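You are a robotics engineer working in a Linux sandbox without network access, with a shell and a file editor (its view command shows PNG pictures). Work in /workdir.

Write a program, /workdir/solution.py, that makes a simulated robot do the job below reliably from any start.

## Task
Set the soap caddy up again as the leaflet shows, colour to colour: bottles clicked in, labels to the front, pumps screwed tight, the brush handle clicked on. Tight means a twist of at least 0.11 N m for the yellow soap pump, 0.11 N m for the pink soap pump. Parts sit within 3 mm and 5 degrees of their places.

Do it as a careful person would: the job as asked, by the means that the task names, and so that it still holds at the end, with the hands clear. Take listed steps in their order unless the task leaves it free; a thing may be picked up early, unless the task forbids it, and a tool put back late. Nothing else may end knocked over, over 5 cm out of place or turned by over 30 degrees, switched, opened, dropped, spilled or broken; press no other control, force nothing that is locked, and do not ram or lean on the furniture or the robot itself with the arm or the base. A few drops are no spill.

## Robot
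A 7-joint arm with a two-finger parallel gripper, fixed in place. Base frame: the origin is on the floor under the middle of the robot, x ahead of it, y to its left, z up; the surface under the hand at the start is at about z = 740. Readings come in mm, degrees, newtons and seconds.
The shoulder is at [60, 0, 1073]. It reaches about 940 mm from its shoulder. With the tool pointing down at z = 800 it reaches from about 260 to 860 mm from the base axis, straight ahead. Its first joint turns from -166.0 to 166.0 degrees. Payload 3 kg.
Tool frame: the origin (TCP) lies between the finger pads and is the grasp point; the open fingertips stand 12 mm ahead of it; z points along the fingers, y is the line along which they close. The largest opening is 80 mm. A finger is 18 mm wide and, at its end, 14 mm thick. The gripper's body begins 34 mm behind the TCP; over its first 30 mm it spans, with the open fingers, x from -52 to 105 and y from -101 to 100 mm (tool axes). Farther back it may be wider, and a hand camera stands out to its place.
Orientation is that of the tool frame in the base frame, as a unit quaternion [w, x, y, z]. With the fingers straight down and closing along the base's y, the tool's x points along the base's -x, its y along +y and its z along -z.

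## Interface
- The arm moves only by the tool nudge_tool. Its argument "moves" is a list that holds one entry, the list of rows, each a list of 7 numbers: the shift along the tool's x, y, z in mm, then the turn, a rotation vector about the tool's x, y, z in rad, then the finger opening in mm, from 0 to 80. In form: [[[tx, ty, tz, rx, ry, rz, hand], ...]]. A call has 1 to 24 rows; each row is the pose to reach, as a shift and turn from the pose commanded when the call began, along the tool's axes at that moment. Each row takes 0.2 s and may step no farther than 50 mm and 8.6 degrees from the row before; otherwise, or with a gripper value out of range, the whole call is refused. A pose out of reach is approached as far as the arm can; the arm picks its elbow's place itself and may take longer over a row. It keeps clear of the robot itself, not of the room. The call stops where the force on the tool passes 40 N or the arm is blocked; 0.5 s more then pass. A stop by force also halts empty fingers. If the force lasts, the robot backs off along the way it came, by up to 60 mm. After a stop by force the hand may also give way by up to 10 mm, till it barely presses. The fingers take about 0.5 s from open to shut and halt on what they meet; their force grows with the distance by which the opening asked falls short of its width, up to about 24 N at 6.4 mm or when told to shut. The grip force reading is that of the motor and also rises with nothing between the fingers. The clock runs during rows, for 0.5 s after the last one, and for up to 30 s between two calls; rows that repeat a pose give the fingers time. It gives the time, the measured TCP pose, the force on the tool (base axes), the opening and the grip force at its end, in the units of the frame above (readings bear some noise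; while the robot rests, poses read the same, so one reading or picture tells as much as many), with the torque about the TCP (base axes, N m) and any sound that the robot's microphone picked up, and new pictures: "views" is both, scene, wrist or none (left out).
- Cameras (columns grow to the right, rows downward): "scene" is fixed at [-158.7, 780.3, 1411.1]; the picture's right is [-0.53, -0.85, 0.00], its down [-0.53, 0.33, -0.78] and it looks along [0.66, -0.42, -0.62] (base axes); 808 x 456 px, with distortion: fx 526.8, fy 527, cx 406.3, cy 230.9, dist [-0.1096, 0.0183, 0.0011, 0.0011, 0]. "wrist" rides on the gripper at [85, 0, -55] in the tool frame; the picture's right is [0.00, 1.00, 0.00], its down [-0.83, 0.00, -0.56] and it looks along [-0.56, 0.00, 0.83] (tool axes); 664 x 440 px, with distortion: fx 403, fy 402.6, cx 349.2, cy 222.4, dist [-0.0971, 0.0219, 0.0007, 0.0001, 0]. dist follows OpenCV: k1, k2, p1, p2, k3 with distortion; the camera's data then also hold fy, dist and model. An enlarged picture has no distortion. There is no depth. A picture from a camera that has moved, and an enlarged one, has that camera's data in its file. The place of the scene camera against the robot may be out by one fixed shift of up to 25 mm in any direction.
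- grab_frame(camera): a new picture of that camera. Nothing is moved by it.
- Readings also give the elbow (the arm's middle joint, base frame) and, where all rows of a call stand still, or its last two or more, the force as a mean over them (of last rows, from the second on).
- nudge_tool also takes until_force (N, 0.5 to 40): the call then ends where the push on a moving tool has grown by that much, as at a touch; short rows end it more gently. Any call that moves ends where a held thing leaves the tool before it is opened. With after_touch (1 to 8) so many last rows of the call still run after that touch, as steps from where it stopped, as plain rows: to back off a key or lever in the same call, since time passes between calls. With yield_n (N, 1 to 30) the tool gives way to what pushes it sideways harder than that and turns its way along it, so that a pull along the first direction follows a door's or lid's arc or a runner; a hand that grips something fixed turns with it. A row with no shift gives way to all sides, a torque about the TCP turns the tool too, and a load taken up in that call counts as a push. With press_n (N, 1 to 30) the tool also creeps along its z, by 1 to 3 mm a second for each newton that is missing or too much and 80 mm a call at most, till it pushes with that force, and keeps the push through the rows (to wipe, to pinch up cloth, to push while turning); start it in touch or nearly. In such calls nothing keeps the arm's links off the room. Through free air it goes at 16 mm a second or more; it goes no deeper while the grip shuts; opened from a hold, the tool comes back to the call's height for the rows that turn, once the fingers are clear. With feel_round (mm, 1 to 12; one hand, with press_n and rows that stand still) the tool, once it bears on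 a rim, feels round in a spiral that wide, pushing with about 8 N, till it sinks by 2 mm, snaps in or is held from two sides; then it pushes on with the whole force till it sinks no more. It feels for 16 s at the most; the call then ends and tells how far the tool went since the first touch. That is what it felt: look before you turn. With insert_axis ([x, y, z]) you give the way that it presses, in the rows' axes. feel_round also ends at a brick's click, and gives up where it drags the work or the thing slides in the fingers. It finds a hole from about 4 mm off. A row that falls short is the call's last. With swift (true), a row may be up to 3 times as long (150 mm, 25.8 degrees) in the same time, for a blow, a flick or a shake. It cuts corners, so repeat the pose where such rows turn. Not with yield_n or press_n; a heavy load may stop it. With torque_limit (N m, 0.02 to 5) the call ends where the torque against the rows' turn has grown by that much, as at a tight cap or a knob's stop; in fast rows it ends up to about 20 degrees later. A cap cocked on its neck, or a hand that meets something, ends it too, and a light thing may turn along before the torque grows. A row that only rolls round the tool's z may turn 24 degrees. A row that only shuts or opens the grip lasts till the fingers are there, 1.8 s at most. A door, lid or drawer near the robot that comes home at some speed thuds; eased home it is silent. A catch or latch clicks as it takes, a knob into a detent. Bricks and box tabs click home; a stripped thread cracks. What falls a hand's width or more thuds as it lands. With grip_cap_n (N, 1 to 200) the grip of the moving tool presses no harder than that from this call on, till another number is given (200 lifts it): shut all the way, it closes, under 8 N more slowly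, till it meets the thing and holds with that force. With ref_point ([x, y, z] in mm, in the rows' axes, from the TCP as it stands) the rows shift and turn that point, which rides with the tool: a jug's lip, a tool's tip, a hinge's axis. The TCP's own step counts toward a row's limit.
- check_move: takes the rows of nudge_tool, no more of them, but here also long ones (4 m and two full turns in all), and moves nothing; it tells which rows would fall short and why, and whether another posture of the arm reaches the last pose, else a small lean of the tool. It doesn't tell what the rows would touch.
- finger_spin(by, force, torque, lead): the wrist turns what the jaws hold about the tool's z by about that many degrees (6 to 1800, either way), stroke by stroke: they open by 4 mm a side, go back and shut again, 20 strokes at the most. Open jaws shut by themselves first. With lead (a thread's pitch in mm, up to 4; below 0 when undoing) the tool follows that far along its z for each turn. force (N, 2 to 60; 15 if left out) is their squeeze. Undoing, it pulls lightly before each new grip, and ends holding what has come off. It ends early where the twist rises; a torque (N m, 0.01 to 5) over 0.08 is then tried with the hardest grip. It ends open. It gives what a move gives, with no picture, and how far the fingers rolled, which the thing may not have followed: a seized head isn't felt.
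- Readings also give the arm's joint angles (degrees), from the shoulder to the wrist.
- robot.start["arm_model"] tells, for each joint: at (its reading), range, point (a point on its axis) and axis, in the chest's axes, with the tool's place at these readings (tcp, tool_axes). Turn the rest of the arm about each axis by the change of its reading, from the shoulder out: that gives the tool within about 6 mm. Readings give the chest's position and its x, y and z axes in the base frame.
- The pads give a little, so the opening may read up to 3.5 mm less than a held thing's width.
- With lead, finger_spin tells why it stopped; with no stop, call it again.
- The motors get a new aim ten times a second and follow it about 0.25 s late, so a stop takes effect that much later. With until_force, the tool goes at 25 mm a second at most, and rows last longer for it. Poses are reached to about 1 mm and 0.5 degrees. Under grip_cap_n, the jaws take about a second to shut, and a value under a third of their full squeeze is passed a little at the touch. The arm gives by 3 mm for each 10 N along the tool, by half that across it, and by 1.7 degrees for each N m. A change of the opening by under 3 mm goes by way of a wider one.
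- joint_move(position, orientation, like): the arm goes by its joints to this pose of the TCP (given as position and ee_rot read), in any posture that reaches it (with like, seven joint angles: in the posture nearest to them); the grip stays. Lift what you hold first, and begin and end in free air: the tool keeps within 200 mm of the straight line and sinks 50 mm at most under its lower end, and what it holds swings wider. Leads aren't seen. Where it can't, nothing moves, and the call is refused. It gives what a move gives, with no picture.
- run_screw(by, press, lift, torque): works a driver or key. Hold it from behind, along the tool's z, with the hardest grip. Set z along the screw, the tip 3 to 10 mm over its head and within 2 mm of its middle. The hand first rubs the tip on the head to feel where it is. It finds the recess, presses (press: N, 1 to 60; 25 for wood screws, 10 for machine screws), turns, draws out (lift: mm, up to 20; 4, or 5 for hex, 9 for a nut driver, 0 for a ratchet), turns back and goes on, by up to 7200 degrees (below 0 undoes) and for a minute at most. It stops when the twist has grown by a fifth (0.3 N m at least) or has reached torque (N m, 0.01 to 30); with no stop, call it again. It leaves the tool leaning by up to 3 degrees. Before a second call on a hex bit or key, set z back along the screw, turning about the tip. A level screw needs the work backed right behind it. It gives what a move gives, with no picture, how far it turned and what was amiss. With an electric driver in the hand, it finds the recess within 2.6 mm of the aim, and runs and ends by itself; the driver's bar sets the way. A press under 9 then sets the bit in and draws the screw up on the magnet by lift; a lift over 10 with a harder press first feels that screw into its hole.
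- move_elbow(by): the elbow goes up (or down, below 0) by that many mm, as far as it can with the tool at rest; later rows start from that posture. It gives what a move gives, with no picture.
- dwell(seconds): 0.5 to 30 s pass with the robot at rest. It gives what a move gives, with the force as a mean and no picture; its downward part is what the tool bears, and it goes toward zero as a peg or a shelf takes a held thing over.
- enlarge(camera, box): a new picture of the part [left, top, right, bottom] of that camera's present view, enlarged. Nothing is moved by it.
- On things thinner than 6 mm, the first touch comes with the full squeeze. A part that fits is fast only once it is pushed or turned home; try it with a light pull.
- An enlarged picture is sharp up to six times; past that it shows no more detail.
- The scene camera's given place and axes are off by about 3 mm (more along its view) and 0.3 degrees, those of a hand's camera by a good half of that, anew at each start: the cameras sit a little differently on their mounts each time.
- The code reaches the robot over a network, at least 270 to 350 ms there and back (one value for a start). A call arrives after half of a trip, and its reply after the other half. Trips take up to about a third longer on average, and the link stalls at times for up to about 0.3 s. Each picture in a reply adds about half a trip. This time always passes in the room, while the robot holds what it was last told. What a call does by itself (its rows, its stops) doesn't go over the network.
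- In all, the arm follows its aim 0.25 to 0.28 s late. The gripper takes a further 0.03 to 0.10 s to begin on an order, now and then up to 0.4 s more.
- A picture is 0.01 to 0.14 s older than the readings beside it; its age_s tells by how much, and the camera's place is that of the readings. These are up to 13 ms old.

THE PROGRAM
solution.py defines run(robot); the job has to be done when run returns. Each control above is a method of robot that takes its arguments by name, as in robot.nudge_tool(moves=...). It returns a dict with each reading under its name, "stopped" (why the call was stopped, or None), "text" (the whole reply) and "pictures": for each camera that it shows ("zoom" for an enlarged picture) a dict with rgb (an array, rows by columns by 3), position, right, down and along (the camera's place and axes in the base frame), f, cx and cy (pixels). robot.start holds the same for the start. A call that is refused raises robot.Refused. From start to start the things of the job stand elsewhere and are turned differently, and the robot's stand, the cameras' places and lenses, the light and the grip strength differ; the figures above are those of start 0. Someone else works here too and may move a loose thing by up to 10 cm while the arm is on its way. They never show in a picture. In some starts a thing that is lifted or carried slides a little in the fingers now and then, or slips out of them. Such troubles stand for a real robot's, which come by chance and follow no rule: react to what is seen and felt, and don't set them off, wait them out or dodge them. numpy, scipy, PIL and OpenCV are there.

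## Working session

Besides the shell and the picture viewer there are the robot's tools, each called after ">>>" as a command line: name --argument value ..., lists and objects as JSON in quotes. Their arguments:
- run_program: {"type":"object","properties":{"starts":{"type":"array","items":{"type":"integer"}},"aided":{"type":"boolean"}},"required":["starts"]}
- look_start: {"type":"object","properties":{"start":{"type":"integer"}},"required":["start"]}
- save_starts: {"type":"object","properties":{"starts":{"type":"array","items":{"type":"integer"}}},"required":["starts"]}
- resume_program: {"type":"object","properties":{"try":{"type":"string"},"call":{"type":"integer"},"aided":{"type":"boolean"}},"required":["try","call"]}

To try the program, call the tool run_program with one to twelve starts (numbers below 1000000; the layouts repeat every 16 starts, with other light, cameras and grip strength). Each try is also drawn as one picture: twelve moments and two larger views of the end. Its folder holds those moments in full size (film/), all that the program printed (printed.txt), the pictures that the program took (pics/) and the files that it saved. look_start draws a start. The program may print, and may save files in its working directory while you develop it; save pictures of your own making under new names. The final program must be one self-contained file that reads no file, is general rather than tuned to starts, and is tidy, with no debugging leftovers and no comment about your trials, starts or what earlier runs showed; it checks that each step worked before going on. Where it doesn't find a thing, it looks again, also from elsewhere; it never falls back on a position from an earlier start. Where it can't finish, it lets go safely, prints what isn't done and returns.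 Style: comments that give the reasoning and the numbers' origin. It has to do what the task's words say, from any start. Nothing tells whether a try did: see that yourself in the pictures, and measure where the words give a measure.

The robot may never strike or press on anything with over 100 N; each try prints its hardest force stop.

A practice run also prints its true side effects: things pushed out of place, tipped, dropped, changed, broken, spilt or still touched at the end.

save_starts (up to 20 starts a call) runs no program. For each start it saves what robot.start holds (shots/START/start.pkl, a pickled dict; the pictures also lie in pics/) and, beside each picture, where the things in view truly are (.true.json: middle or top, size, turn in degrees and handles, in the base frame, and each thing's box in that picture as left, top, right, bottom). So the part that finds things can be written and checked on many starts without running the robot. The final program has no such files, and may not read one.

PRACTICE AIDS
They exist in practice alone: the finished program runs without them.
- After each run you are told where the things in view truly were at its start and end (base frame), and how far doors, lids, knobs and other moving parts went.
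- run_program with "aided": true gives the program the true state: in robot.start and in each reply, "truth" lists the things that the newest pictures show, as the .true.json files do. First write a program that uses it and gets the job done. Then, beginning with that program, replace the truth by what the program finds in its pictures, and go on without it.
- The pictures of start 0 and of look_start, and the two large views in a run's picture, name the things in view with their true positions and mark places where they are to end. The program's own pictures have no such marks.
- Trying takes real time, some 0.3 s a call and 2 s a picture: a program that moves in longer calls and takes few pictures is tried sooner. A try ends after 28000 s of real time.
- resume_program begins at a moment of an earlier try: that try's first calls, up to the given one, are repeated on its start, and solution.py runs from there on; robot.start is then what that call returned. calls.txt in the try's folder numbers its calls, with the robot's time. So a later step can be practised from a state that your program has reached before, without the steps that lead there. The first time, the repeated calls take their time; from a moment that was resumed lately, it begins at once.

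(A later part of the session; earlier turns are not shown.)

```bash
cd /workdir; cat dev/d_vision.py
```

```text
# ---------------------------------------------------------------------------
# Seeing: colours say roughly where a thing is, its edges say exactly
# ---------------------------------------------------------------------------

# Hues as (log red/green, log blue/green), counted from the blue table's, which takes out a camera's cast.
HUES = [(BLUE, 0, 0), (BLUE, -0.05, 0.06), (GREY, 0.13, -0.13), (GREY, 0.2, -0.2), (BRISTLE, 0.22, -0.4),
        (WOOD, 0.37, -0.44), (WOOD, 0.44, -0.62), (YELLOW, 0.29, -0.68), (YELLOW, 0.37, -1.0),
        (PINK, 0.44, -0.08), (PINK, 0.66, 0), (PURPLE, 0.42, 0.42), (DARK, 0.24, 0.19)]

# What a pixel's colour (column) says for a surface of some colour (row) being there. Kindred colours,
# and the colours that steel mirrors, count neither way.
AGREEMENT = np.full((UNKNOWN + 1, UNKNOWN + 1), -0.6, np.float32)
AGREEMENT[:, BLUE], AGREEMENT[:, UNKNOWN] = -1, 0
for _a, _b in ((WOOD, BRISTLE), (WOOD, YELLOW), (BRISTLE, YELLOW), (BRISTLE, GREY), (PURPLE, DARK)):
    AGREEMENT[_a, _b] = AGREEMENT[_b, _a] = 0
AGREEMENT[range(BLUE), range(BLUE)] = 1

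_k = np.arange(110) + 0.5                      # directions spread evenly over the sphere (golden angle)
DIRECTIONS = np.c_[np.sqrt(1 - (1 - _k / 55) ** 2)[:, None] * np.c_[np.cos(2.39996 * _k), np.sin(2.39996 * _k)],
                   1 - _k / 55]
CUBE_TURNS = twisted(np.c_[np.zeros((24, 3)), Rotation.create_group('O').as_rotvec()])

# How far a pose may be off, as shifts (mm) and turns (rad) along and about three axes.
STANDING = np.array([1, 1, 0, 0, 0, 1])
RESTING = np.array([1, 1, 0.2, 0.1, 0.1, 1])
TUMBLED = np.ones(6)


def hues(rgb):
    return np.log((rgb[..., ::2] + 4) / (rgb[..., 1:2] + 4))


class Camera:
    """Keeps the correction of a camera's given place, how far off that is said to be, and the table's hue."""

    def __init__(self, picture, mm, degrees):
        self.correction, self.doubt = np.eye(4), np.repeat([mm, np.radians(degrees)], 3)
        # A cast shifts all hues between cool and warm, but the table stays the bluest of what fills a
        # twentieth of the picture.
        hue = hues(cv2.GaussianBlur(picture['rgb'].astype(np.float32), (0, 0), 2))[::2, ::2].reshape(-1, 2)
        line = np.arange(-0.45, 0.1, 0.01)[:, None] * [1, -1]
        shares = np.array([(np.abs(hue - point).max(1) < 0.05).mean() for point in line])
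        self.table_hue = line[np.argmax(shares >= min(0.05, shares.max()))]
        for _ in range(3):
            self.table_hue = np.median(hue[np.linalg.norm(hue - self.table_hue, axis=1) < 0.08], axis=0)


class View:
    """A picture without distortion, its pixels sorted by colour, and the robot's parts that are in it."""

    def __init__(self, picture, camera, robot_parts):
        self.camera, self.robot_parts = camera, robot_parts
        axes = Rotation.from_matrix(np.c_[picture['right'], picture['down'], picture['along']])
        self.given = twisted([*picture['position'], *axes.as_rotvec()])
        self.f = picture['f']
        self.K = np.array([[self.f, 0, picture['cx']], [0, picture.get('fy', self.f), picture['cy']], [0, 0, 1]])
        rgb = cv2.undistort(picture['rgb'].astype(np.float32), self.K, np.array(picture.get('dist', [0.0] * 5)))
        rgb = cv2.GaussianBlur(rgb, (0, 0), 0.7)
        self.size = np.array(rgb.shape[1::-1])
        self.light = np.log(rgb + 20)          # so that an edge counts alike in light and shade
        hue = hues(rgb) - camera.table_hue
        table = np.linalg.norm(hue, axis=2) < 0.09             # its gloss makes it a little paler from some sides
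        if table.mean() > 0.03:
            hue -= np.median(hue[table], axis=0)
        nearest = np.argmin([(hue[..., 0] - r) ** 2 + (hue[..., 1] - b) ** 2 for _, r, b in HUES], axis=0)
        self.colours = np.array([colour for colour, _, _ in HUES], np.uint8)[nearest]
        for solid, pose in robot_parts:
            self.colours[self.cover(solid, pose, 2)] = UNKNOWN

    @property
    def pose(self):
        return self.given @ self.camera.correction

    def project(self, points):
        """Pixel places; points behind the camera land far outside the picture."""
        p = apply(inverse(self.pose), points) @ self.K.T
        return p[..., :2] / np.maximum(p[..., 2:], 1e-3)

    def rays(self, pixels):
        return (pixels - self.K[:2, 2]) / np.diag(self.K)[:2] @ self.pose[:3, :2].T + self.pose[:3, 2]

    def at_height(self, pixels, z):
        rays, eye = self.rays(pixels), self.pose[:3, 3]
        return eye + rays * ((z - eye[2]) / np.minimum(rays[..., 2], -0.02))[..., None]

    def cover(self, solid, pose, grow):
        """The pixels that a solid covers, and so many more all round."""
        mask = np.zeros(self.size[::-1], np.uint8)
        for hull in solid.hulls:
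            corners = apply(pose, hull.points[hull.vertices])
            corners = corners[apply(inverse(self.pose), corners)[:, 2] > 10]
            if len(corners) > 2:
                cv2.fillConvexPoly(mask, cv2.convexHull(self.project(corners).round().astype(np.int32)), 1)
        return cv2.dilate(mask, np.ones((2 * grow + 1,) * 2, np.uint8)) > 0

    def shows(self, points, others):
        """Which points are in the picture and not behind the robot or one of the other things."""
        pixels = self.project(points)
        shown = ((pixels > 3) & (pixels < self.size - 4)).all(1)
        for solid, pose in self.robot_parts + [(other.shape, other.pose) for other in others]:
            back = inverse(pose)
            shown[shown] = ~solid.hides(apply(back, points[shown]), apply(back, self.pose[:3, 3]), grow=0.4)
        return shown

    def read(self, image, points):
        u, v = self.project(points).round().clip(0, self.size - 1).astype(int).T
        return image[v, u]

    def colours_at(self, points, others):
        return np.where(self.shows(points, others), self.read(self.colours, points), UNKNOWN)

    def broad_grey(self, points, mm):
        """Which points lie on a patch of grey that is over so many mm wide, at their distance."""
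        size = int(mm * self.f / np.linalg.norm(points[0] - self.pose[:3, 3])) + 2
        disc = cv2.getStructuringElement(cv2.MORPH_ELLIPSE, (size, size))
        return self.read(cv2.morphologyEx((self.colours == GREY).astype(np.uint8), cv2.MORPH_OPEN, disc), points) > 0

    def unexplained(self, others, table):
        """The colours, with UNKNOWN wherever the other things account for them or the room begins."""
        colours = self.colours.copy()
        for other in others:
            alike = np.isin(colours, other.shape.colours) | (other.printed & (colours != BLUE))
            colours[alike & self.cover(other.shape, other.pose, 2)] = UNKNOWN
        if table is not None:
            grid = np.dstack(np.meshgrid(*(np.arange(2, n, 4) for n in self.size)))
            outside = (table.margin(self.at_height(grid, TABLE)) == 0).astype(np.uint8)
            colours[cv2.resize(outside, tuple(self.size), interpolation=cv2.INTER_NEAREST) > 0] = UNKNOWN
        colours[[0, -1]] = colours[:, [0, -1]] = UNKNOWN
        return colours


class TableTop:
    """The part of the table that some views show, on a grid of 5 mm."""
    CELL, HALF = 5, 300

    def __init__(self, views):
        x = (np.arange(2 * self.HALF) - self.HALF) * self.CELL
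        self.points = np.dstack([*np.meshgrid(x, x, indexing='ij'), np.full((len(x),) * 2, TABLE)])
        blue = np.zeros(self.points.shape[:2], np.uint8)
        for view in views:
            u, v = view.project(self.points).clip(-9, 9999).astype(np.float32).transpose(2, 0, 1)
            blue |= cv2.remap((view.colours == BLUE).astype(np.uint8), u, v, cv2.INTER_NEAREST)
        blue = cv2.morphologyEx(blue, cv2.MORPH_OPEN, np.ones((5, 5), np.uint8))
        outlines = cv2.findContours(blue, cv2.RETR_EXTERNAL, cv2.CHAIN_APPROX_SIMPLE)[0]
        if not outlines:
            raise Trouble('the table is not in view')
        self.seen = blue > 0
        self.inside = cv2.fillConvexPoly(np.zeros_like(blue), cv2.convexHull(max(outlines, key=cv2.contourArea)), 1)
        self.to_edge = cv2.distanceTransform(self.inside, cv2.DIST_L2, 3) * self.CELL

    def margin(self, points):
        """How far in from the edge some points are."""
        i = (points[..., :2] / self.CELL + self.HALF + 0.5).clip(0, 2 * self.HALF - 1).astype(int)
        return self.to_edge[i[..., 0], i[..., 1]]


class Marks:
    """Points on a shape, and a halo of points 5 mm round it, each weighted by how much it shows from each
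    direction. A pose scores near 1 where the points have the shape's colours and the halo has not."""

    def __init__(self, shape, count=260):
        pick = np.linspace(0, len(shape.skin) - 1, count).astype(int)
        skin, normals, colours = shape.skin[pick], shape.skin_normal[pick], shape.skin_colour[pick]
        halo, weights = skin + (5 + shape.radius / 25) * normals, []
        for d in DIRECTIONS:
            eye = shape.middle + 20 * shape.radius * d
            facing = np.maximum(normals @ d, 0) * ~shape.hides(skin + 0.5 * normals, eye)
            beside = ~shape.hides(halo + 3 * shape.radius * unit(halo - eye), eye, grow=2)
            weights.append(np.r_[facing, beside * 0.6 * facing.sum() / max(1, beside.sum())])
        self.weights = (np.array(weights) / np.array(weights)[:, :count].sum(1).mean()).astype(np.float32)
        self.points = np.c_[np.vstack([skin, halo]), np.ones(2 * count)].T.astype(np.float32)
        self.says = np.vstack([AGREEMENT[colours], -np.maximum(AGREEMENT[colours], 0)]).ravel()
        self.rows = np.arange(2 * count) * AGREEMENT.shape[1]

    def score(self, poses, view, colours):
        seen = inverse(view.pose) @ poses
        p = (view.K @ seen[:, :3]).astype(np.float32) @ self.points
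        depth = np.maximum(p[:, 2], 1e-3)
        u, v = ((p[:, i] / depth + 0.5).clip(0, view.size[i] - 1).astype(np.int32) for i in (0, 1))
        to_eye = -np.einsum('nji,nj->ni', seen[:, :3, :3], seen[:, :3, 3])
        weights = self.weights[(to_eye @ DIRECTIONS.T).argmax(1)]
        return (weights * self.says[self.rows + colours[v, u]]).sum(1)


class Evidence:
    """What some views say of one thing, given where the others are."""

    def __init__(self, thing, views, others, table):
        self.thing, self.views, self.table = thing, views, table
        self.colours = [view.unexplained(others, table) for view in views]
        self.random = np.random.default_rng(len(others))

    def score(self, poses):
        return sum(self.thing.marks.score(poses, *pair) for pair in zip(self.views, self.colours))

    def guesses(self, count, height=None):
        """Poses that each put a point of the thing's main colour on a pixel of that colour: upright with
        the origin at a given height, or else turned any way, on the table or on something low."""
        shape, random, found = self.thing.shape, self.random, [np.zeros((0, 4, 4))]
        main = shape.skin[shape.skin_colour == self.thing.colour]
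        for view, colours in zip(self.views, self.colours):
            pixels = np.argwhere(colours == self.thing.colour)[:, ::-1]
            if len(pixels) < 8:
                continue
            n = count // len(self.views)
            poses = twisted(np.c_[np.zeros((n, 5)), random.uniform(0, 2 * np.pi, n)])
            if height is None:
                poses[::2] = poses[::2] @ CUBE_TURNS[random.integers(24, size=len(poses[::2]))]
                poses[1::2, :3, :3] = Rotation.random(n // 2, random_state=random).as_matrix()
                poses[:, 2, 3] = TABLE - self.lowest(poses) + random.choice([0, 0, 15, 40], n)
            else:
                poses[:, 2, 3] = height
            points = np.einsum('nij,nj->ni', poses[:, :3, :3], random.choice(main, n)) + poses[:, :3, 3]
            poses[:, :3, 3] += view.at_height(random.choice(pixels, n), points[:, 2]) - points
            found.append(poses)
        poses = np.vstack(found)
        if self.thing.printed:                 # it stands to be read: with its front to the robot
            poses = poses[(poses[:, :2, 1] * poses[:, :2, 3]).sum(1) > 0]
        return poses if self.table is None else poses[self.table.margin(poses[:, :3, 3]) > 0]

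    def lowest(self, poses):
        return (poses[:, 2, :3] @ self.thing.shape.corners[::3].T).min(1) + poses[:, 2, 3]

    def climb(self, poses, freedom, mm=12.0, keep=40, axes=np.eye(3)):
        """Improves the best poses by ever smaller random steps along and about the free axes."""
        shape, scores = self.thing.shape, self.score(poses)
        best = np.argsort(-scores)[:keep]
        poses, scores = poses[best], scores[best]
        for step in np.geomspace(mm, 0.6, 14):
            twists = self.random.normal(size=(len(poses), 14, 6)) * freedom * self.random.integers(2, size=(14, 6))
            twists *= np.repeat([step, step / self.thing.lever], 3)
            steps = twisted((twists.reshape(-1, 3) @ axes.T).reshape(twists.shape))
            middles = (poses[:, :3, :3] @ shape.middle + poses[:, :3, 3])[:, None, :, None]
            steps[..., :3, 3:] += middles - steps[..., :3, :3] @ middles
            tried = (steps @ poses[:, None]).reshape(-1, 4, 4)
            if freedom[2]:
                tried[:, 2, 3] += np.maximum(0, TABLE - self.lowest(tried))
            tried = np.concatenate([poses[:, None], tried.reshape(len(poses), -1, 4, 4)], axis=1)
            got = self.score(tried.reshape(-1, 4, 4)).reshape(len(poses), -1)
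            poses, scores = tried[np.arange(len(poses)), got.argmax(1)], got.max(1)
            best = np.argsort(-scores)[:max(6, int(0.85 * len(poses)))]
            poses, scores = poses[best], scores[best]
        return poses[0], scores[0]


class WireEvidence(Evidence):
    """A rack that has fallen on the caddy is grey on grey, and only shows by the run of its wires."""
    WIRES = rack_wires()

    def __init__(self, rack, views, others, caddy):
        super().__init__(rack, views, others, None)
        self.caddy, self.streaks = caddy, []
        # Each pixel gets a complex number, of size up to 1 on an edge and with twice the angle of the edge's
        # normal. Blurred by 1.3 mm, the two edges of a wire run together.
        for view in views:
            grey = view.light.mean(2)
            slope = (cv2.Sobel(grey, cv2.CV_32F, 1, 0) + 1j * cv2.Sobel(grey, cv2.CV_32F, 0, 1)) / 8
            streaks = np.exp(2j * np.angle(slope)) * ((np.abs(slope) - 0.01) / 0.04).clip(0, 1)
            blur = 1.3 * view.f / np.linalg.norm(caddy.middle - view.pose[:3, 3])
            self.streaks.append(cv2.GaussianBlur(np.dstack([streaks.real, streaks.imag]), (0, 0), blur) @ [1, 1j])

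    def score(self, poses):
        """Each wire is probed at ten points; a true pose gains about 1.5 in each view."""
        scores = super().score(poses)
        for view, streaks in zip(self.views, self.streaks):
            a, b = view.project(np.einsum('nij,wej->enwi', poses[:, :3, :3], self.WIRES) + poses[:, None, :3, 3])
            pixels = a + np.linspace(0.05, 0.95, 10)[:, None, None, None] * (b - a)
            u, v = np.moveaxis((pixels + 0.5).clip(0, view.size - 1).astype(int), -1, 0)
            run = (b - a) @ [1, -1j] + 1e-6
            scores = scores - 3 * (streaks[v, u].mean(0) * run ** 2 / np.abs(run)).real.sum(1) / np.abs(run).sum(1)
        return scores

    def best(self, count=10000):
        """The best of poses anywhere over the caddy: half of them about upright, half on any side."""
        places = self.random.uniform([-165, -60, 35, 0, 0, 0], [165, 60, 65, 0, 0, np.pi], (count, 6))
        tilts = self.random.normal(size=(count, 6)) * np.repeat([0, 0.25], 3)
        poses = self.caddy.pose @ twisted(places) @ twisted(tilts)
        poses[::2] = poses[::2] @ CUBE_TURNS[self.random.integers(24, size=count // 2)]
        return self.climb(poses @ shift(*-self.thing.shape.middle), TUMBLED, 8, 150)[0]


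class Edges:
    """The edges that a thing should show in a view, and how far off the picture's nearest edges are."""
    STEPS = np.linspace(-2, 2, 25)

    def __init__(self, thing, view, others, reach):
        shape, eye = thing.shape, view.pose[:3, 3]
        seen, rim = shape.outline(apply(inverse(thing.pose), eye))
        points = apply(thing.pose, shape.edge[seen])
        across = np.cross(unit(points - eye), shape.edge_along[seen] @ thing.pose[:3, :3].T)
        length = shape.edge_length[seen] * np.linalg.norm(across, axis=1)
        keep = length > 0.3
        keep[keep] = view.shows((points + 1.5 * unit(eye - points))[keep], others)
        self.points, self.across, self.length, self.rim = points[keep], unit(across[keep]), length[keep], rim[keep]
        self.pixel = np.linalg.norm(self.points - eye, axis=1) / view.f
        self.reach = np.maximum(reach, 0.8 * self.pixel)
        self.off = self.strength = np.zeros(len(self.points))
        if not keep.any():
            return
        offsets = self.reach[:, None] * self.STEPS
        pixels = view.project(self.points[:, None] + offsets[..., None] * self.across[:, None]).astype(np.float32)
        profile = cv2.remap(view.light, pixels, None, cv2.INTER_CUBIC, borderMode=cv2.BORDER_REPLICATE)
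        spacing = offsets[:, 1] - offsets[:, 0]
        change = np.gradient(profile, axis=1) * (self.pixel / spacing)[:, None, None]
        # Gleams and shadows only change the brightness, so a change of hue is the better sign of an outline.
        slope = np.linalg.norm(change - 0.8 * change.mean(2, keepdims=True), axis=2)
        before, here, after = slope[:, :-2], slope[:, 1:-1], slope[:, 2:]
        merit = ((here >= before) & (here > after)) * np.sqrt(here) * np.exp(-self.STEPS[1:-1] ** 2 / 2)
        at = np.arange(len(merit)), merit.argmax(1)
        vertex = (after - before)[at] / np.maximum(2 * (2 * here - before - after)[at], 1e-9)
        self.off = offsets[:, 1:-1][at] + vertex.clip(-0.5, 0.5) * spacing
        # Grain and the table's mottling make steps of up to 3 % a pixel.
        self.strength = (merit[at] > 0) * ((np.linalg.norm(change[:, 1:-1][at], axis=1) - 0.03) / 0.12).clip(0, 1)

    def motion(self, frame):
        """How the edges move across themselves for a shift and turn in some frame."""
        return np.c_[self.across @ frame[:3, :3], np.cross(self.points - frame[:3, 3], self.across) @ frame[:3, :3]]


def fit(doubts, views, others, cameras=(), reaches=(2.5, 1.8, 1.2, 0.8, 0.5, 0.4), frame=None):
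    """Moves things, and corrects cameras, till the edges match. doubts gives each thing's leeway as shifts
    and turns, along the base's axes at its middle or else in the frame given."""
    things = list(doubts)
    leeway = np.maximum(np.concatenate([doubts[t] for t in things] + [c.doubt for c in cameras]), 1e-6)
    moved = np.concatenate([np.zeros(6 * len(things))] + [twist_of(c.correction) for c in cameras])
    for reach in reaches:
        frames = [shift(*t.middle) if frame is None else frame for t in things]
        rows, found = [], []
        for (i, thing), view in itertools.product(enumerate(things), views):
            edges = Edges(thing, view, [t for t in [*things, *others] if t is not thing], reach)
            row = np.zeros((len(edges.off), len(leeway)))
            row[:, 6 * i:6 * i + 6] = edges.motion(frames[i])
            if view.camera in cameras:
                k = 6 * (len(things) + cameras.index(view.camera))
                row[:, k:k + 6] = -edges.motion(view.pose)
            # An edge is good to 0.4 pixels and a model to 0.2 mm; errors repeat along 10 mm of an edge.
            weight = edges.strength * edges.length / 10 / ((0.4 * edges.pixel) ** 2 + 0.2 ** 2)
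            rows.append(row * leeway)
            found.append(np.c_[edges.off, weight, edges.reach])
        J, (off, weight, scale) = np.vstack(rows), np.vstack(found).T
        x = np.zeros(len(leeway))
        for tolerance in (2, 1, 0.7, 0.5, 0.5):
            W = weight / (1 + ((off - J @ x) / (tolerance * scale)) ** 2) ** 2
            x = np.linalg.solve(J.T @ (J * W[:, None]) + np.eye(len(x)), J.T @ (W * off) - moved / leeway)
        moved += x * leeway
        steps = twisted((x * leeway).reshape(-1, 6))
        for thing, F, step in zip(things, frames, steps):
            thing.pose = F @ step @ inverse(F) @ thing.pose
        for camera, step in zip(cameras, steps[len(things):]):
            camera.correction = camera.correction @ step


def support(thing, views, others):
    """How well views bear out a thing's pose: the share of its skin that has the right colour, the share of
    its outline that has an edge, and how much of it they show (1 for one full view)."""
    shape, shown, agreed, lengths = thing.shape, 0.0, np.zeros(4), np.zeros(2)
    pick = slice(None, None, max(1, len(shape.skin) // 400))
    skin, normals, colours = shape.skin[pick], shape.skin_normal[pick], shape.skin_colour[pick]
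    for view in views:
        eye, off_skin = apply(inverse(thing.pose), view.pose[:3, 3]), skin + 0.8 * normals
        area = np.maximum((normals * unit(eye - skin)).sum(1), 0) * ~shape.hides(off_skin, eye)
        found = view.colours_at(apply(thing.pose, off_skin), others)
        seen = (area > 0) & (found != UNKNOWN)
        says, main = AGREEMENT[colours[seen], found[seen]], colours[seen] == thing.colour
        shown += area[seen].sum() / max(area.sum(), 1e-6)
        agreed += area[seen] @ np.c_[says >= 0, np.ones(len(says)), main & (says > 0), main]
        edges = Edges(thing, view, others, 0.8)
        matched = (edges.strength > 0.1) & (np.abs(edges.off) < np.maximum(0.8, edges.pixel))
        lengths += (edges.length * edges.rim) @ np.c_[matched, np.ones(len(matched))]
    # Kindred colours pass, as long as half of the main colour shows as itself.
    colour = agreed[0] / max(agreed[1], 1e-6) * min(1.0, 2 * (agreed[2] + 0.5) / (agreed[3] + 1))
    return colour, lengths[0] / max(lengths[1], 1e-6), shown


def vacated(thing, view, others):
    """Whether the bare table shows where a thing should be."""
    found = view.colours_at(apply(thing.pose, thing.shape.skin[::5]), others)
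    return (found == BLUE).sum() > max(0.6 * (found != UNKNOWN).sum(), 0.3 * len(found))


def which_way(thing, views, others):
    """Of the poses that give the same outline, the one that has the telling part (label, spout, dark side or
    colour marks) in the right place, and its lead over the next. A full view of that part counts 1, and one
    of a place where it is not -1; so a label is also found on the one side that no view shows."""
    shape, poses = thing.shape, thing.pose @ thing.lookalikes
    if len(poses) == 1:
        return thing.pose, np.inf
    telling = (shape.skin_colour != thing.colour) & (np.hypot(*shape.skin.T[:2]) > 13)
    normals, colours = shape.skin_normal[telling], shape.skin_colour[telling]
    points, scores = shape.skin[telling] + 0.5 * normals, np.zeros(len(poses))
    for view in views:
        places = np.vstack([apply(pose, points) for pose in poses])
        found = view.colours_at(places, others)
        if thing.spouted:                      # before something grey, a steel spout neither shows nor fails to
            found[view.broad_grey(places, 10)] = UNKNOWN
        found = found.reshape(len(poses), -1)
        for k, pose in enumerate(poses):
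            eye = apply(inverse(pose), view.pose[:3, 3])
            area = np.maximum((normals * unit(eye - points)).sum(1), 0) * ~shape.hides(points, eye)
            scores[k] += area @ np.select([found[k] == colours, found[k] == UNKNOWN], [1, 0], -1)
    scores /= np.maximum(normals @ DIRECTIONS.T, 0).sum(0).max()
    best = poses[scores.argmax()]
    return best, scores.max() - max(s for s, pose in zip(scores, poses) if gap(best, pose)[1] > 50)
```

```bash
cd /workdir; cat dev/e_thing.py; cat dev/dev.py
```

```text
# ---------------------------------------------------------------------------
# What is known of each thing, and the ways to hold it
# ---------------------------------------------------------------------------

# pose: the tool in the thing's frame; width: what the fingers should find; cost: 0 for the best way
Grasp = collections.namedtuple('Grasp', 'pose width cost')
ROUND = range(0, 360, 15)
LEANS = [0] + [side * lean for lean in (10, 20, 32, 45, 58, 70, 80, 90, 102, 115, 128) for side in (1, -1)]


def turns(count):
    return np.array([turn(Z, k * 360 / count) for k in range(count)])


def grasps(point, width, yaws, cost=0.0, leans=LEANS, backs=(0, 6), plumb=0.0):
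    """The hand leans only about the line along which it closes, so that the pads lie flat; plumb is the lean
    at which it points straight down. It may stay a few mm back, to keep the fingertips off what lies below."""
    return [Grasp(shift(*point) @ turn(Z, yaw) @ turn(Y, plumb + lean) @ DOWN @ shift(z=-back), width,
                  cost + abs(lean) / 15 + (back / 4 if min(backs) == 0 else 0))
            for yaw in yaws for lean in leans for back in backs]


class Thing:
    """colour is the one to search for; lookalikes are the turns that leave the outline much the same;
    same are those that change nothing; height is the level at which the origin stands at the start;
    depth is how much higher than in its place it stands if it meets the place's rim; waists are the
    (height, width, cost) of the places at which a round thing can be taken when it lies."""

    def __init__(self, name, pieces, colour, holds=(), lookalikes=1, same=1, height=TABLE, depth=12.0, spacing=3.0,
                 printed=False, waists=()):
        self.name, self.shape, self.colour, self.printed = name, Shape(pieces, spacing), colour, printed
        self.marks, self.holds, self.height, self.depth = Marks(self.shape), holds, height, depth
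        self.lookalikes, self.same, self.waists = turns(lookalikes), turns(same), waists
        self.spouted = lookalikes > 4
        self.lever = 0.7 * self.shape.radius
        self.pose = None                       # None while it isn't known
        self.likely = []                       # poses to try first when looking for it
        self.views = []                        # those taken since it last moved
        self.way_known = False                 # whether its lookalikes are told apart
        self.lifted = False                    # whether the hand has had it, so that it may be anywhere
        self.seated = False                    # set in by the hand, which felt it go home
        self.fast = False                      # clicked in, or screwed tight
        self.waits = 0                         # how often it has been set aside
        self.home = None                       # where the hand first took it from
        self.spoilt = []                       # grasps with which something has gone wrong

    @property
    def middle(self):
        return apply(self.pose, self.shape.middle)

    @property
    def tilt(self):
        return angle(self.pose[:3, 2], Z)

    @property
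    def upright(self):
        return self.tilt < 8

    def ways_to_hold(self):
        """Across a waist the hand closes along a level line, or nearly, where it has room beside the thing."""
        up = heading(self.pose[2, :3])
        return self.holds + [
            grasp for (z, width, cost), side, roll in itertools.product(self.waists, (1, -1), (0, 12, -12, 24, -24))
            for grasp in grasps((0, 0, z), width, [up + 90 - 90 * side + roll], cost + abs(roll) / 12,
                                range(-60, 61, 15), (0, 4, 8), side * self.tilt) if self.tilt > 30]

    def covers(self, point, margin=0):
        """Whether a point is over its foot."""
        return self.pose is not None and \
            (np.abs(apply(inverse(self.pose), point)[:2]) < self.shape.corners.max(0)[:2] + margin).all()

    def off(self, goal):
        """How far it is from a pose: its middle in mm, and in degrees."""
        turned = angle(self.pose[:3, 2], goal[:3, 2]) if len(self.same) > 4 else \
            min(gap(self.pose @ S, goal)[1] for S in self.same)
        return np.linalg.norm(self.middle - apply(goal, self.shape.middle)), turned

    def near(self, goal, mm, degrees):
        return self.pose is not None and (np.array(self.off(goal)) < (mm, degrees)).all()

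    def forget(self):
        if self.pose is not None:
            self.likely = [self.pose] + self.likely[:2]
        self.pose, self.views, self.way_known = None, [], False


class Things:
    def __init__(self):
        across, along = (0, 180), (90, 270)
        self.leaflet = Thing('leaflet', leaflet_pieces(), GREY, spacing=8, printed=True)
        self.caddy = Thing('caddy', caddy_pieces(), GREY, lookalikes=2)
        self.stand = Thing('drying stand', stand_pieces(), WOOD, same=2, holds=[
            grasp for x in (0, -14, 14, -28, 28) for grasp in grasps((x, 0, 77), 50, across, abs(x) / 7)])
        # The rack is held across its two top bars, or at need by the legs of one hoop or across its plate.
        self.rack = Thing('rack', rack_pieces(), GREY, same=2, depth=8, spacing=2, holds=(
            [grasp for x in (0, -12, 12, -23, 23) for grasp in grasps((x, 0, 41), 44, across, abs(x) / 12)]
            + grasps((0, -17, 26), 64, along, 5) + grasps((0, 17, 26), 64, along, 5)
            + grasps((0, 0, 2), 44, across, 5, plumb=180)))
        # Fingertips 43 mm over the sponge's foot stay above the rack's bars.
        self.sponge = Thing('sponge', sponge_pieces(), PURPLE, lookalikes=2, holds=(
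            grasps((0, 0, 55), 27, across, backs=(0, 2)) + grasps((0, 0, 44), 27, across, 2)
            + grasps((0, 0, 42), 74, along, 3) + grasps((-22, 0, 44), 27, across, 4)
            + grasps((22, 0, 44), 27, across, 4)))
        # The cup's rim comes 20 mm up the brush head, and the pads take the wood above it.
        self.head = Thing('brush head', head_pieces(), WOOD, same=24, waists=[(25, 42, 2)], holds=(
            grasps((0, 0, 33), 42, ROUND, backs=(0, 3)) + grasps((0, 0, 25), 42, ROUND, 2)))
        # With the handle taken 92 mm up, the fingertips stay 6 mm over the stand's shelf.
        self.handle = Thing('brush handle', handle_pieces(), WOOD, same=24, height=TABLE + 8, holds=(
            grasps((0, 0, 92), 25, ROUND, backs=(0,)) + grasps((0, 0, 97), 25, ROUND, 1.5, backs=(0,))),
            waists=((106, 25, 2), (97, 25, 1), (80, 24, 0), (60, 23, 0), (40, 22, 1), (20, 21, 2), (8, 19, 3)))
        self.bottles, self.pumps = {}, {}
        for colour, word in ((YELLOW, 'yellow'), (PINK, 'pink')):
            self.bottles[colour] = Thing(word + ' bottle', bottle_pieces(colour), colour, lookalikes=4, holds=(
                grasps((0, 0, 83), 54, across + along) + grasps((0, 0, 72), 54, across + along, 1, backs=(0, 8, 14))
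                + [grasp for z, side in itertools.product((47, 22), (90, -90))
                   for grasp in grasps((0, 0, z), 54, across + along, 6, range(-45, 46, 15), (4, 14), side)]))
            # At 17 mm up the collar the pump's head stays 3 mm clear of the hand's body. A pump that lies with
            # its spout up can only be taken by its head.
            self.pumps[colour] = Thing(word + ' pump', pump_pieces(colour), colour, lookalikes=90, spacing=2,
                                       height=TABLE + SHELF, depth=5, holds=(
                grasps((0, 0, 17), 34, ROUND, backs=(0,)) + grasps((0, 0, 11), 34, ROUND, 1, backs=(0, 5))
                + grasps((0, 0, 41), 23, ROUND, 5, backs=(0, 4, 8))),
                waists=((9, 34, 0), (41, 23, 3), (-20, 6, 4), (-42, 6, 5), (-62, 6, 6)))
        # Large and plainly coloured things come first: what they account for can't mislead the later ones.
        self.all = [self.leaflet, self.caddy, *self.bottles.values(), self.sponge, self.stand, *self.pumps.values(),
                    self.handle, self.head, self.rack]
        self.parts = [thing for thing in self.all if thing not in (self.leaflet, self.caddy, self.stand)]

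    def others(self, *but):
        return [thing for thing in self.all if thing.pose is not None and thing not in but]

    def loose(self, *but):
        """The parts that haven't been set in."""
        return [thing for thing in self.others(*but) if thing in self.parts and not thing.seated]

    def riders(self, base):
        """What stands or hangs in a thing."""
        return [thing for thing in self.others(base) if base.upright and base.covers(thing.middle)
                and thing.pose[2, 3] > base.pose[2, 3] + 2]

    def hangs(self, thing):
        """A pump or the handle may hang in any of the stand's holes."""
        if self.stand.pose is None or thing.height == TABLE:
            return []
        return [self.stand.pose @ shift(x, 0, thing.height - TABLE) for x in STAND_HOLES]

    def place_of(self, part):
        """Where the leaflet shows a part."""
        places = {self.rack: (TRAY, 0, 0), self.sponge: (TRAY, 0, RACK_PLATE), self.head: (CUP, 0, 0),
                  self.handle: (CUP, 0, STUD_SEAT)}
        for colour, x in SOCKET.items():
            places[self.bottles[colour]], places[self.pumps[colour]] = (x, 0, 0), (x, 0, COLLAR_TIGHT)
        return self.caddy.pose @ shift(z=FLOOR) @ shift(*places[part])

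    def askew(self, part):
        """The rack may come to stand with one edge on the tray's rim, or with both."""
        if part is not self.rack:
            return []
        place, half = self.place_of(part), part.shape.corners.max(0)
        return [place @ shift(*(4 * way + high * Z)) @ turn(np.cross(way, Z), np.degrees(slope / abs(half @ way)))
                for way in (X, -X, Y, -Y) for high, slope in ((part.depth / 2, part.depth / 2), (part.depth, 0))]

    def in_place(self, part):
        """Within the task's 3 mm and 5 degrees. A catch or a thread leaves a part less play than that; so what
        pictures show beyond it, up to half as much again, is their error."""
        return self.caddy.pose is not None and part.near(self.place_of(part), *((4.5, 7.5) if part.fast else (3, 5)))
import glob,pickle,time,json,sys,os
def src(*names): return ''.join(open('/workdir/dev/%s.py'%n).read() for n in names)
def unpack(rep):
    rep=dict(rep)
    if rep.get('pictures'): rep['pictures']={k:dict(p,rgb=cv2.imdecode(np.frombuffer(p['rgb'],np.uint8),1)) for k,p in rep['pictures'].items()}
    return rep
def load(pat): return [(n,k,unpack(r)) for n,k,r in pickle.load(open(sorted(glob.glob('/workdir/runs/%s/log.pkl'%pat))[-1],'rb'))]
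PAL=[(170,170,170),(30,100,190),(140,210,220),(0,230,255),(180,105,255),(200,0,130),(60,0,50),(140,80,30),(0,0,0)]
def rgb(v): return (np.exp(v.light)-20).clip(0,255).astype('uint8')[...,::-1].copy()
def draw(v,things,scale=1,reach=0.8):
    im=cv2.resize(rgb(v),None,fx=scale,fy=scale)
    for t in things:
        e=Edges(t,v,[o for o in things if o is not t],reach)
        for (a,b),s,o,px in zip((v.project(e.points)+.5)*scale-.5,e.strength,e.off,e.pixel):
            cv2.circle(im,(int(round(a*8)),int(round(b*8))),6,(0,255,0) if s>0.1 and abs(o)<max(.8,px) else (0,0,255),-1,cv2.LINE_AA,3)
    return im
def tile(ims,cols,name,maxw=2000):
    h=max(i.shape[0] for i in ims); w=max(i.shape[1] for i in ims)
    ims=[np.pad(i,((0,h-i.shape[0]),(0,w-i.shape[1]),(0,0))) for i in ims]
    while len(ims)%cols: ims.append(np.zeros_like(ims[0]))
    m=np.vstack([np.hstack(ims[r:r+cols]) for r in range(0,len(ims),cols)])
    if m.shape[1]>maxw: m=cv2.resize(m,None,fx=maxw/m.shape[1],fy=maxw/m.shape[1],interpolation=cv2.INTER_AREA)
    cv2.imwrite('/workdir/tmp/'+name,m)
NAMES={'soap caddy':'caddy','sponge rack':'rack','scouring sponge':'sponge','dish soap bottle':'yellow bottle','hand soap bottle':'pink bottle','yellow soap pump':'yellow pump','pink soap pump':'pink pump'}
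def truths(log):
    out={}
    for n,k,r in log:
        for t in r.get('truth') or []: out[NAMES.get(t['name'],t['name'])]=t
    return out
def err(t,tr):
    if t.pose is None: return 'NONE'
    if t.name not in tr: return '(no truth) %s %.0f'%(t.middle.round(),heading(t.pose[:3,0]))
    q=tr[t.name]; m=t.middle
    if 'pump' in t.name: m=apply(t.pose,[0,-10,-11])
    dy=wrap((heading(t.pose[:3,0])-q['yaw'])*len(t.same))/len(t.same) if len(t.same)<9 else 0
    return 'd %s yaw %.1f tilt %.0f/%d'%((m-q['centre']).round(1),dy,angle(t.pose[:3,2],Z),q['tilt'])
ALL=('a_geom','b_things','c_arm','d_vision','e_thing','f_plan','g_job','h_work','note')
def boot(g):
    for n in ALL: exec(compile(src(n),'/workdir/dev/%s.py'%n,'exec'),g)
    g['_ECHO']=True; np.set_printoptions(precision=2, suppress=True, linewidth=170)
class Stub:
    class Refused(Exception): pass
    def __init__(s,start): s.start=start
def rawload(pat): return pickle.load(open(sorted(glob.glob('/workdir/runs/%s/log.pkl'%pat))[-1],'rb'))
def show(log,a,b,thing=None):
    for i in range(a,b+1):
        n,k,r=log[i][:3]; s='%d %s'%(i,n[:5])
        if n=='nudge_tool':
            m=np.array(k['moves'][0]); s+=' %dx%s g%.0f %s'%(len(m),np.r_[m[-1,:3],np.degrees(m[-1,3:6])].round(1).tolist(),m[-1,6],{a[:6]:b for a,b in k.items() if a!='moves'} or '')
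        if 'position' in r and n!='grab_frame':
            T=reading_pose(r); s+=' t%.1f p%s y%.1f f%s tq%.2f w%.1f'%(r['t'],r['position'],yaw_and_tilt(T)[0],r.get('mean force',r['force']),r['wrist_torque'][2],r['grip_width'])
        if r.get('stopped'): s+=' STOP '+r['stopped'][:70]
        s+=''.join(' H:'+h for h in re.findall(r'heard: ([^\n;]*)',r.get('text','')))
        if n=='grab_frame':
            s+=' '+k['camera']
            for t in r.get('truth') or []:
                if thing and NAMES.get(t['name'],t['name'])==thing: s+=' true %s yaw %s tilt %s inhand %s'%(t['centre'],t['yaw'],t['tilt'],apply(inverse(reading_pose(r)),t['centre']).round(1) if 'position' in r else '')
        _print(s.replace(', ',','))
def tt(log,a,b,*names):
    for i in range(a,min(b+1,len(log))):
        r=log[i][2]; q=[(NAMES.get(t['name'],t['name']),t['centre'],t['yaw'],t['tilt']) for t in r.get('truth') or [] if NAMES.get(t['name'],t['name']) in names]
        if q: _print(i,log[i][1].get('camera',''),str(q).replace('.0','').replace(', ',','))
_CACHE={}
def at(run,i,after=0):
    """The job as it was just before call i+after, with the arm as at call i; and the view if call i is a picture."""
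    if run not in _CACHE:
        _CACHE.clear(); log=rawload(run); J=Job(Stub(unpack(log[0][2]))); vs=[]
        for n,k,r in log[:26]:
            if 'position' in r: J.arm.note(r)
            if n=='grab_frame' and len(vs)<5: vs.append(J.view(unpack(r)['pictures']['wrist'],'wrist'))
        J.table=TableTop(vs); _CACHE[run]=log,pickle.load(open('/workdir/runs/%s/states.pkl'%run,'rb')),J
    log,states,J=_CACHE[run]; s=states[i+after]; by={t.name:t for t in J.things.all}
    for n,(p,w,f) in s['things'].items(): by[n].pose,by[n].way_known,by[n].fast,by[n].views=p,w,f,[]
    for k,c in s['cams'].items(): J.cameras[k].correction=c
    J.held=by.get(s['held']); J.in_hand=s['in_hand']; J.grasp=s['grasp'] and Grasp(*s['grasp']); J.sought=by.get(s['sought']); J.by=by; J.log=log
    J.arm.note(next(r for n,k,r in log[i::-1] if 'position' in r)); J.arm.aim=J.arm.pose
    if J.held: J.held.pose=J.arm.pose@J.in_hand
    J.tr=truths(log[max(0,i-60):i+1])
    n,k,r=log[i]
    return J,(J.view(unpack(r)['pictures'][k['camera']],k['camera']) if n=='grab_frame' else None)
def zoom(v,point,things=(),mm=70,px=330):
    c=v.project(point); h=mm*v.f/np.linalg.norm(v.pose[:3,3]-point); s=px/2/h; M=np.array([[s,0,px/2-c[0]*s],[0,s,px/2-c[1]*s]])
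    im=cv2.warpAffine(rgb(v),M,(px,px),flags=cv2.INTER_CUBIC)
    for t in things:
        e=Edges(t,v,[o for o in things if o is not t],0.8)
        for p,st,o,pix in zip(v.project(e.points),e.strength,e.off,e.pixel): cv2.circle(im,tuple((M@np.r_[p,1]).round().astype(int).tolist()),1,(0,255,0) if st>0.1 and abs(o)<max(.8,pix) else (0,0,255),-1)
    return im
def classes(v): return np.array(PAL,np.uint8)[v.colours]
_at=at
def at(run,i,after=0):
    J,v=_at(run,i,after)
    if int(run[:3])<=33 and J.things.leaflet.pose is not None: J.things.leaflet.pose=J.things.leaflet.pose@shift(y=95)
    return J,v
```

```bash
cd /workdir; cat dev/h_work.py | sed -n 1,330p
```

```text
# ---------------------------------------------------------------------------
# Handling
# ---------------------------------------------------------------------------

THREAD_TURN = 892.0                            # degrees from the thread's first catch to tight: 2.5 turns, nearly
THREAD_SINK = (COLLAR_LOOSE - COLLAR_TIGHT) / THREAD_TURN
SPOUT_AIM = 0.5                                # degrees short of the front, as the twist turns the bottle in its play
TIGHT = 0.11                                   # N m, as the task asks
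AWKWARD = 10.0                                 # a plan's cost with the hand far aslant or close to things
TWIST_NOISE = 0.021                            # N m, the scatter of one reading


class Handler(Watcher):
    """Takes things, carries them and sets them down."""

    def choose(self, thing, goals=None, holds=None, ignoring=()):
        return next(self.room(thing, *ignoring).plans(thing, goals, holds), None)

    def approach(self, thing, grasp):
        """Brings the open fingers round a thing. It may have been moved while the arm was on its way, so
        there is a look from above everything and another from just before it."""
        arm, before = self.arm, grasp.pose @ shift(z=-way_out(thing, grasp))
        self.grasp, self.sought = grasp, thing
        arm.asked, planned = spread(grasp.width), thing.pose @ before
        self.travel(above_all(planned))
        seen = thing.lifted                    # what fell has just been measured, and may lie behind something
        for near, pose in ((False, before), (True, grasp.pose)):
            views = [self.look()] + ([] if near else [self.look('scene')])
            self.review(views)
            if near or support(thing, views[:1], self.things.others(thing))[2] > 0.6:
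                seen |= self.confirm(thing, views[0], mm=3 if near else 6)
            if max(np.divide(gap(planned, thing.pose @ before), (5, 15))) > 1:
                raise Trouble('the %s has shifted' % thing.name)
            if near and not seen or arm.creep(thing.pose @ pose):
                thing.forget()
                raise Trouble('something is in the way of the fingers or the view at the ' + thing.name)
        arm.settle(thing.pose @ grasp.pose)

    def close_on(self, thing, grasp):
        """The pads give by up to 3.5 mm."""
        self.arm.grip(0.0)
        thing.lifted = self.arm.width > 1
        if not grasp.width - 5 < self.arm.width < grasp.width + 2.5:
            raise Trouble('the fingers closed to %.0f mm on the %s' % (self.arm.width, thing.name))

    def take(self, thing, grasp):
        arm = self.arm
        self.approach(thing, grasp)
        self.held, self.origin = thing, thing.pose
        thing.seated = thing.fast = False
        if not thing.lifted:
            thing.home = thing.pose
        self.in_hand = inverse(arm.pose) @ thing.pose
        self.close_on(thing, grasp)
        for rider in self.things.riders(thing):
            rider.forget()
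        lying = inverse(arm.pose) @ thing.pose     # the pads have pushed it into their middle
        self.in_hand = shift(y=-(lying @ grasp.pose)[1, 3]) @ lying
        # 10 mm higher than need be, so that a thing that slides in the fingers doesn't drag its holder along.
        arm.reach(raised(arm.pose, self.room().headroom(thing, thing.pose) + 10), step=10)
        self.look_in_hand()
        if gap(lying, self.in_hand)[0] > 12 and thing.upright:
            raise Trouble('the %s has slid too far in the fingers' % thing.name)

    def look_in_hand(self, again=False):
        """Measures how the thing lies in the hand now. Between flat pads it can slide, and turn about the
        line along which they close, but hardly move otherwise. If it is plainly not where it was, it is sought
        by its colours, and lower down and swung over, where its weight would take it. One picture tells
        little of distance, so such a pose has to fit much better to be believed; when the thing has missed
        its place or seems to have slid straight down, the scene camera is asked as well."""
        thing, arm, views = self.held, self.arm, [self.look(camera) for camera in ('wrist', 'scene')[:1 + again]]
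        if not self.gripping():
            raise Trouble('the %s is not in the fingers' % thing.name)
        others, expected, sliding = self.things.others(thing), thing.pose, np.array([1, 0.5, 1, 0.2, 1, 0.2])

        def fitted(pose):
            thing.pose = pose
            fit({thing: leeway(2, 2, sliding)}, views, others, frame=arm.pose, reaches=(3, 2, 1.2, 0.7, 0.4, 0.3))
            colour, edge, _ = support(thing, views, others)
            return edge * max(colour, edge), thing.pose        # in the hand's shadow the colours may be amiss

        quality, pose = fitted(expected)
        note('first', quality)
        if not again and max(fitted(raised(expected, -down))[0] for down in (8, 16, 24)) > quality + 0.12:
            return self.look_in_hand(again=True)
        if quality < 0.64 or again:
            evidence, free = Evidence(thing, views, others, None), np.floor(sliding)
            twists = evidence.random.normal(size=(1500, 6)) * leeway(8, 15, free)
            guesses = [evidence.climb(arm.pose @ twisted(twists) @ self.in_hand, free, 4, axes=arm.pose[:3, :3])[0]]
            guesses += [raised(arm.pose @ turn(Y, by) @ self.in_hand, -down)
                        for by in (0, 9, -9, 18, -18) for down in range(0, 31, 5) if down < 20 or not by]
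            kept = max(quality, 0.45) + (0.04 if again else 0.2), pose if quality > 0.4 else expected
            pose = max([kept, *map(fitted, guesses)], key=lambda pair: pair[0])[1]
        thing.pose, self.in_hand = pose, inverse(arm.pose) @ pose
        note('in hand', thing.name, quality, twist_of(inverse(arm.pose) @ thing.pose @ inverse(expected) @ arm.pose) * [1, 1, 1, 57, 57, 57])
        return views[0]

    def gripping(self):
        return self.arm.width > max(1, self.grasp.width - 8)

    def track(self, base, view):
        """Measures a thing that may have been nudged, and gives its move, which what stands in it shares.
        A part in the caddy is never more than a millimetre or two from its place, however often it is nudged."""
        things, others, before = self.things, self.things.others(base), base.pose
        if support(base, [view], others)[2] < 0.15:
            return np.eye(4)
        if base is not things.caddy:
            base.pose = shift(*(things.place_of(base) - before)[:2, 3] / 2) @ before
        self.refine(base, [view], STANDING, mm=3.5 if base is things.caddy else 1.0)
        moved = base.pose @ inverse(before)
        note('track', base.name, base.pose[:2, 3] - before[:2, 3], gap(before, base.pose)[1])
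        for rider in things.riders(base):
            if rider is not self.held:
                rider.pose = moved @ rider.pose
        return moved

    def put(self, goal, bases=(), click=False):
        """Lowers the held thing into a pose, by feel for the last part. bases are the loose things that
        receive it, the lowest first, which are measured once more from close by."""
        thing, arm = self.held, self.arm
        hover, arm.heard = self.room().headroom(thing, goal), []
        self.travel(raised(goal, hover) @ inverse(self.in_hand))
        for again in (False, True, True):
            view = self.look_in_hand(again)
            self.review([view])
            for base in bases:
                middle, moved = base.middle, self.track(base, view)
                goal = (moved if base is bases[0] else shift(*(base.middle - middle))) @ goal
            tool = goal @ inverse(self.in_hand)
            if max(gap(arm.pose, raised(tool, hover))) > 7:
                self.travel(raised(tool, hover))
            arm.reach(raised(tool, hover), step=10)
            if hover > 18:
                arm.creep(raised(tool, 12))
            if self.seat(goal, click):
                thing.pose, thing.seated, thing.fast = goal, bool(bases), click
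                return self.let_go()
            arm.reach(raised(arm.pose, tool[2, 3] + hover - arm.pose[2, 3]), step=8)
        raise Trouble('the %s does not go into its place' % thing.name)

    def seat(self, goal, click):
        """Presses the held thing home and tells whether it is there. A catch takes 3 to 6 N to snap."""
        thing, arm = self.held, self.arm

        def on_rim():
            high = (arm.pose @ self.in_hand - goal)[2, 3]
            note('seat', thing.name, 'high', high, (arm.pose @ self.in_hand - goal)[:2, 3], arm.reading['force'], arm.heard)
            return high > thing.depth / 2 and not (click and arm.snapped)

        if lowest(thing.shape, goal) < TABLE + 1:  # on the bare table there is no rim to miss
            arm.creep(raised(goal, -4) @ inverse(self.in_hand), step=2)
            return True
        arm.press(6 if click else 4)
        if on_rim():                           # or so it seems, if it has slid down in the fingers
            self.look_in_hand(again=True)
            if on_rim():
                arm.press(8, feel_round=3)
        for force in (11, 16):
            if click and not arm.snapped and not on_rim():
                arm.press(force, rows=8)
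        return arm.snapped if click else not on_rim()

    def let_go(self):
        """Opens, draws the fingers back off the thing, and looks where it has come to rest."""
        thing, arm = self.held, self.arm
        back = way_out(thing, Grasp(inverse(self.in_hand), self.grasp.width, 0))
        arm.grip(spread(self.grasp.width))
        self.held, thing.views = None, []
        arm.reach(arm.pose @ shift(z=-back), step=15)
        thing.fast = thing.fast and arm.snapped
        self.confirm(thing, self.look(), mm=3)

    def free_spots(self, thing, needed=()):
        """A few free places on the table: in easy reach, not far from a thing, well in from the edge, and out of
        the way of the hand and the wrist at the poses that are needed next."""
        spots, shoulder = self.table.points[::8, ::8][self.table.seen[::8, ::8]], self.kinematics.shoulder
        size = max(50, thing.shape.radius - 10)
        spots = spots[(self.table.margin(spots) > size + 40) & (abs(np.hypot(*(spots - shoulder).T[:2]) - 580) < 130)]
        free = self.room(thing).space(spots, TABLE)
        for tool, back in itertools.product(needed, range(0, 301, 50)):
            free = np.minimum(free, np.hypot(*(spots - apply(tool, -back * Z)).T[:2]) - 80)
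        far = np.abs(np.linalg.norm(spots - thing.middle, axis=1) - 100)
        cost = far / 8 - np.minimum(free, 2.8 * size) - np.minimum(self.table.margin(spots), 220) / 2
        return [spots[k] for k in np.argsort(cost) if free[k] > size + 15][:4]

    def resting_places(self, thing, tilt, needed):
        """Where a thing may wait at some tilt: on the table, or a pump upright in the stand or loosely on its
        bottle. One that is to lie has its top point across the arm, from where the wrist can stand it up."""
        things = self.things
        if tilt or thing.height == TABLE:
            tipped = turn(Y, -tilt) @ turn(Z, -heading(thing.pose[2, :3]) if thing.tilt < 165 else 0)
            yaws = (-120, -90, -60, 60, 90, 120) if tilt == thing.tilt else range(0, 360, 30)
            return [resting(thing.shape, turn(Z, heading(spot - self.kinematics.shoulder) + yaw) @ tipped, spot)
                    for spot in self.free_spots(thing, needed) for yaw in yaws]
        if not thing.spouted:
            return []
        bottle = things.bottles[thing.colour]
        around = self.room(thing, things.stand, bottle)
        places = things.hangs(thing) + ([raised(bottle.pose, COLLAR_LOOSE)] if bottle.fast else [])
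        return [place @ S for place in places for S in turns(24) if around.clearance(thing.shape, [place @ S]) > 3]

    def set_aside(self, thing, needed=()):
        """Puts a thing where it is easier to take, and as near upright as can well be: what is upside down is
        first turned on its side. The more often it has been moved, the more it counts to get it upright. Tells
        whether there was a way to."""
        options = []
        for tilt in [0] + [60, 90] * int(thing.tilt > 115) + [thing.tilt] * (not thing.upright):
            goals = self.resting_places(thing, tilt, needed)
            plan = goals and self.choose(thing, goals)
            if plan:
                options.append((plan.cost + AWKWARD * tilt / 140 * (1 + 2 * thing.waits), plan))
        if options:
            plan = min(options, key=lambda option: option[0])[1]
            thing.waits += 1
            note('aside', thing.name, np.array([p.cost for _, p in options]), plan.goal[:3, 3], angle(plan.goal[:3, 2], Z), plan.grasp.width)
            self.take(thing, plan.grasp)
            self.put(plan.goal)
        return bool(options)

    def know(self, thing):
        """Makes sure of a thing's pose and of which way it faces. Where the sides that the camera can get at
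        don't tell, the thing is moved to a free place, or else what stands in the way of that."""
        if self.study(thing):
            return
        loose = self.things.loose()
        moved = thing in loose and (self.set_aside(thing) or self.make_room(thing, self.things.loose(thing)))
        if not (moved and self.study(thing)):
            raise Trouble('it does not show which way the %s faces' % thing.name)

    def make_room(self, thing, movable, goals=None, cost=np.inf):
        """Sets aside the first of some things without which a thing could be taken at less than a cost."""
        for other in movable:
            plan = self.choose(thing, goals, ignoring=[other, *self.things.riders(other)])
            if plan and plan.cost < cost:
                places = [thing.pose] if goals is None else [thing.pose, plan.goal]
                if self.set_aside(other, [place @ plan.grasp.pose for place in places]):
                    return True
        return False

    def bring(self, thing, goals, bases=(), click=False):
        """Takes a thing to one of the goal poses. If no one grasp serves well at both ends, a loose part that is
        in the way is moved first, or the thing itself is set down and taken anew. For a thing that has fallen
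        right beside it, even the stand is moved."""
        things = self.things
        self.know(thing)
        plan = self.choose(thing, goals)
        cost, loose = plan.cost if plan else np.inf, things.loose(thing, *bases)
        if cost > AWKWARD:
            if self.make_room(thing, [other for other in loose if other.waits < 2], goals, cost - AWKWARD / 2) \
                    or not (plan and thing.upright) and self.set_aside(thing):
                plan = self.choose(thing, goals)
            elif not plan and not thing.upright:
                self.make_room(thing, loose + things.others(thing, things.leaflet, things.caddy, *things.parts))
        if not plan:
            raise Trouble('there is no way yet to take the %s to its place' % thing.name)
        note('plan', thing.name, plan.cost, 'tilt', np.degrees(yaw_and_tilt(plan.grasp.pose)[1]), plan.grasp.pose[:3, 3])
        self.take(thing, plan.grasp)
        self.put(plan.goal, bases, click)

    def put_back(self):
        """Sets the held thing down where it came from, or else on a free place of the table, or at the last
        where it is. What has missed the stand's narrow hole once isn't tried there again."""
        arm, thing = self.arm, self.held
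        thing.pose = arm.pose @ self.in_hand
        spare = [resting(thing.shape, thing.pose, spot) for spot in self.free_spots(thing)]
        for goal in [self.origin, *spare, None]:
            if not self.held or not self.gripping():
                return
            try:
                if goal is None:
                    arm.creep(raised(arm.pose, TABLE - lowest(thing.shape, arm.pose @ self.in_hand)))
                else:
                    arm.creep(raised(arm.pose, self.room().headroom(thing, arm.pose @ self.in_hand) + 20))
                    self.put(goal)
            except Trouble as trouble:
                print('putting the %s back: %s' % (thing.name, trouble))

    def free_hand(self):
        """After trouble: lets go safely, and takes the hand up above everything."""
        arm = self.arm
        if self.held:
            self.put_back()
        if self.held:
            self.held.pose = arm.pose @ self.in_hand
            self.held.forget()
            self.held = None
        if arm.asked == 0:
            arm.grip(spread(arm.width))
        if lowest(hand(OPEN), arm.pose) < ABOVE_ALL - 5:
            arm.move(arm.pose @ shift(z=-40), step=10)
            arm.move(above_all(arm.pose), step=25)
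        arm.grip(OPEN)


# ---------------------------------------------------------------------------
# The job
# ---------------------------------------------------------------------------

Step = collections.namedtuple('Step', 'name done do')


class Job(Handler):
    def __init__(self, robot):
        super().__init__(robot)
        self.threads = [THREAD_TURN] * 2       # and then each turning that made a pump tight
        self.turned = {}                       # degrees, for each pump that sits on its bottle's thread
        self.astray = set()                    # pumps that are to come off again
        self.facing = set()                    # pumps that were seen to face the front once they were tight
        self.pressed = {}                      # for each bottle, the pops heard until it was last pressed home
        self.inspected, self.failures = False, collections.Counter()

    @property
    def thread(self):
        """Now and then a thread catches some degrees late, so a single measurement mustn't count."""
        return np.median(self.threads)

    def set_in(self, thing, base=None, click=False):
        """A part that goes on or into another loose part is centred on where that one really is."""
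        things = self.things
        goal, bases = things.place_of(thing), [things.caddy]
        if base:
            goal = shift(*((base.middle - apply(things.place_of(base), base.shape.middle)) * [1, 1, 0])) @ goal
            bases.append(base)
        # A rack that leans stays so between the pads. On the table it comes to stand level, and is easy to see.
        if thing is things.rack and things.caddy.covers(thing.middle):
            for part in filter(lambda part: thing.covers(part.middle), (things.sponge, thing)):
                self.set_aside(part)
        self.bring(thing, goal @ thing.same, bases, click)
```

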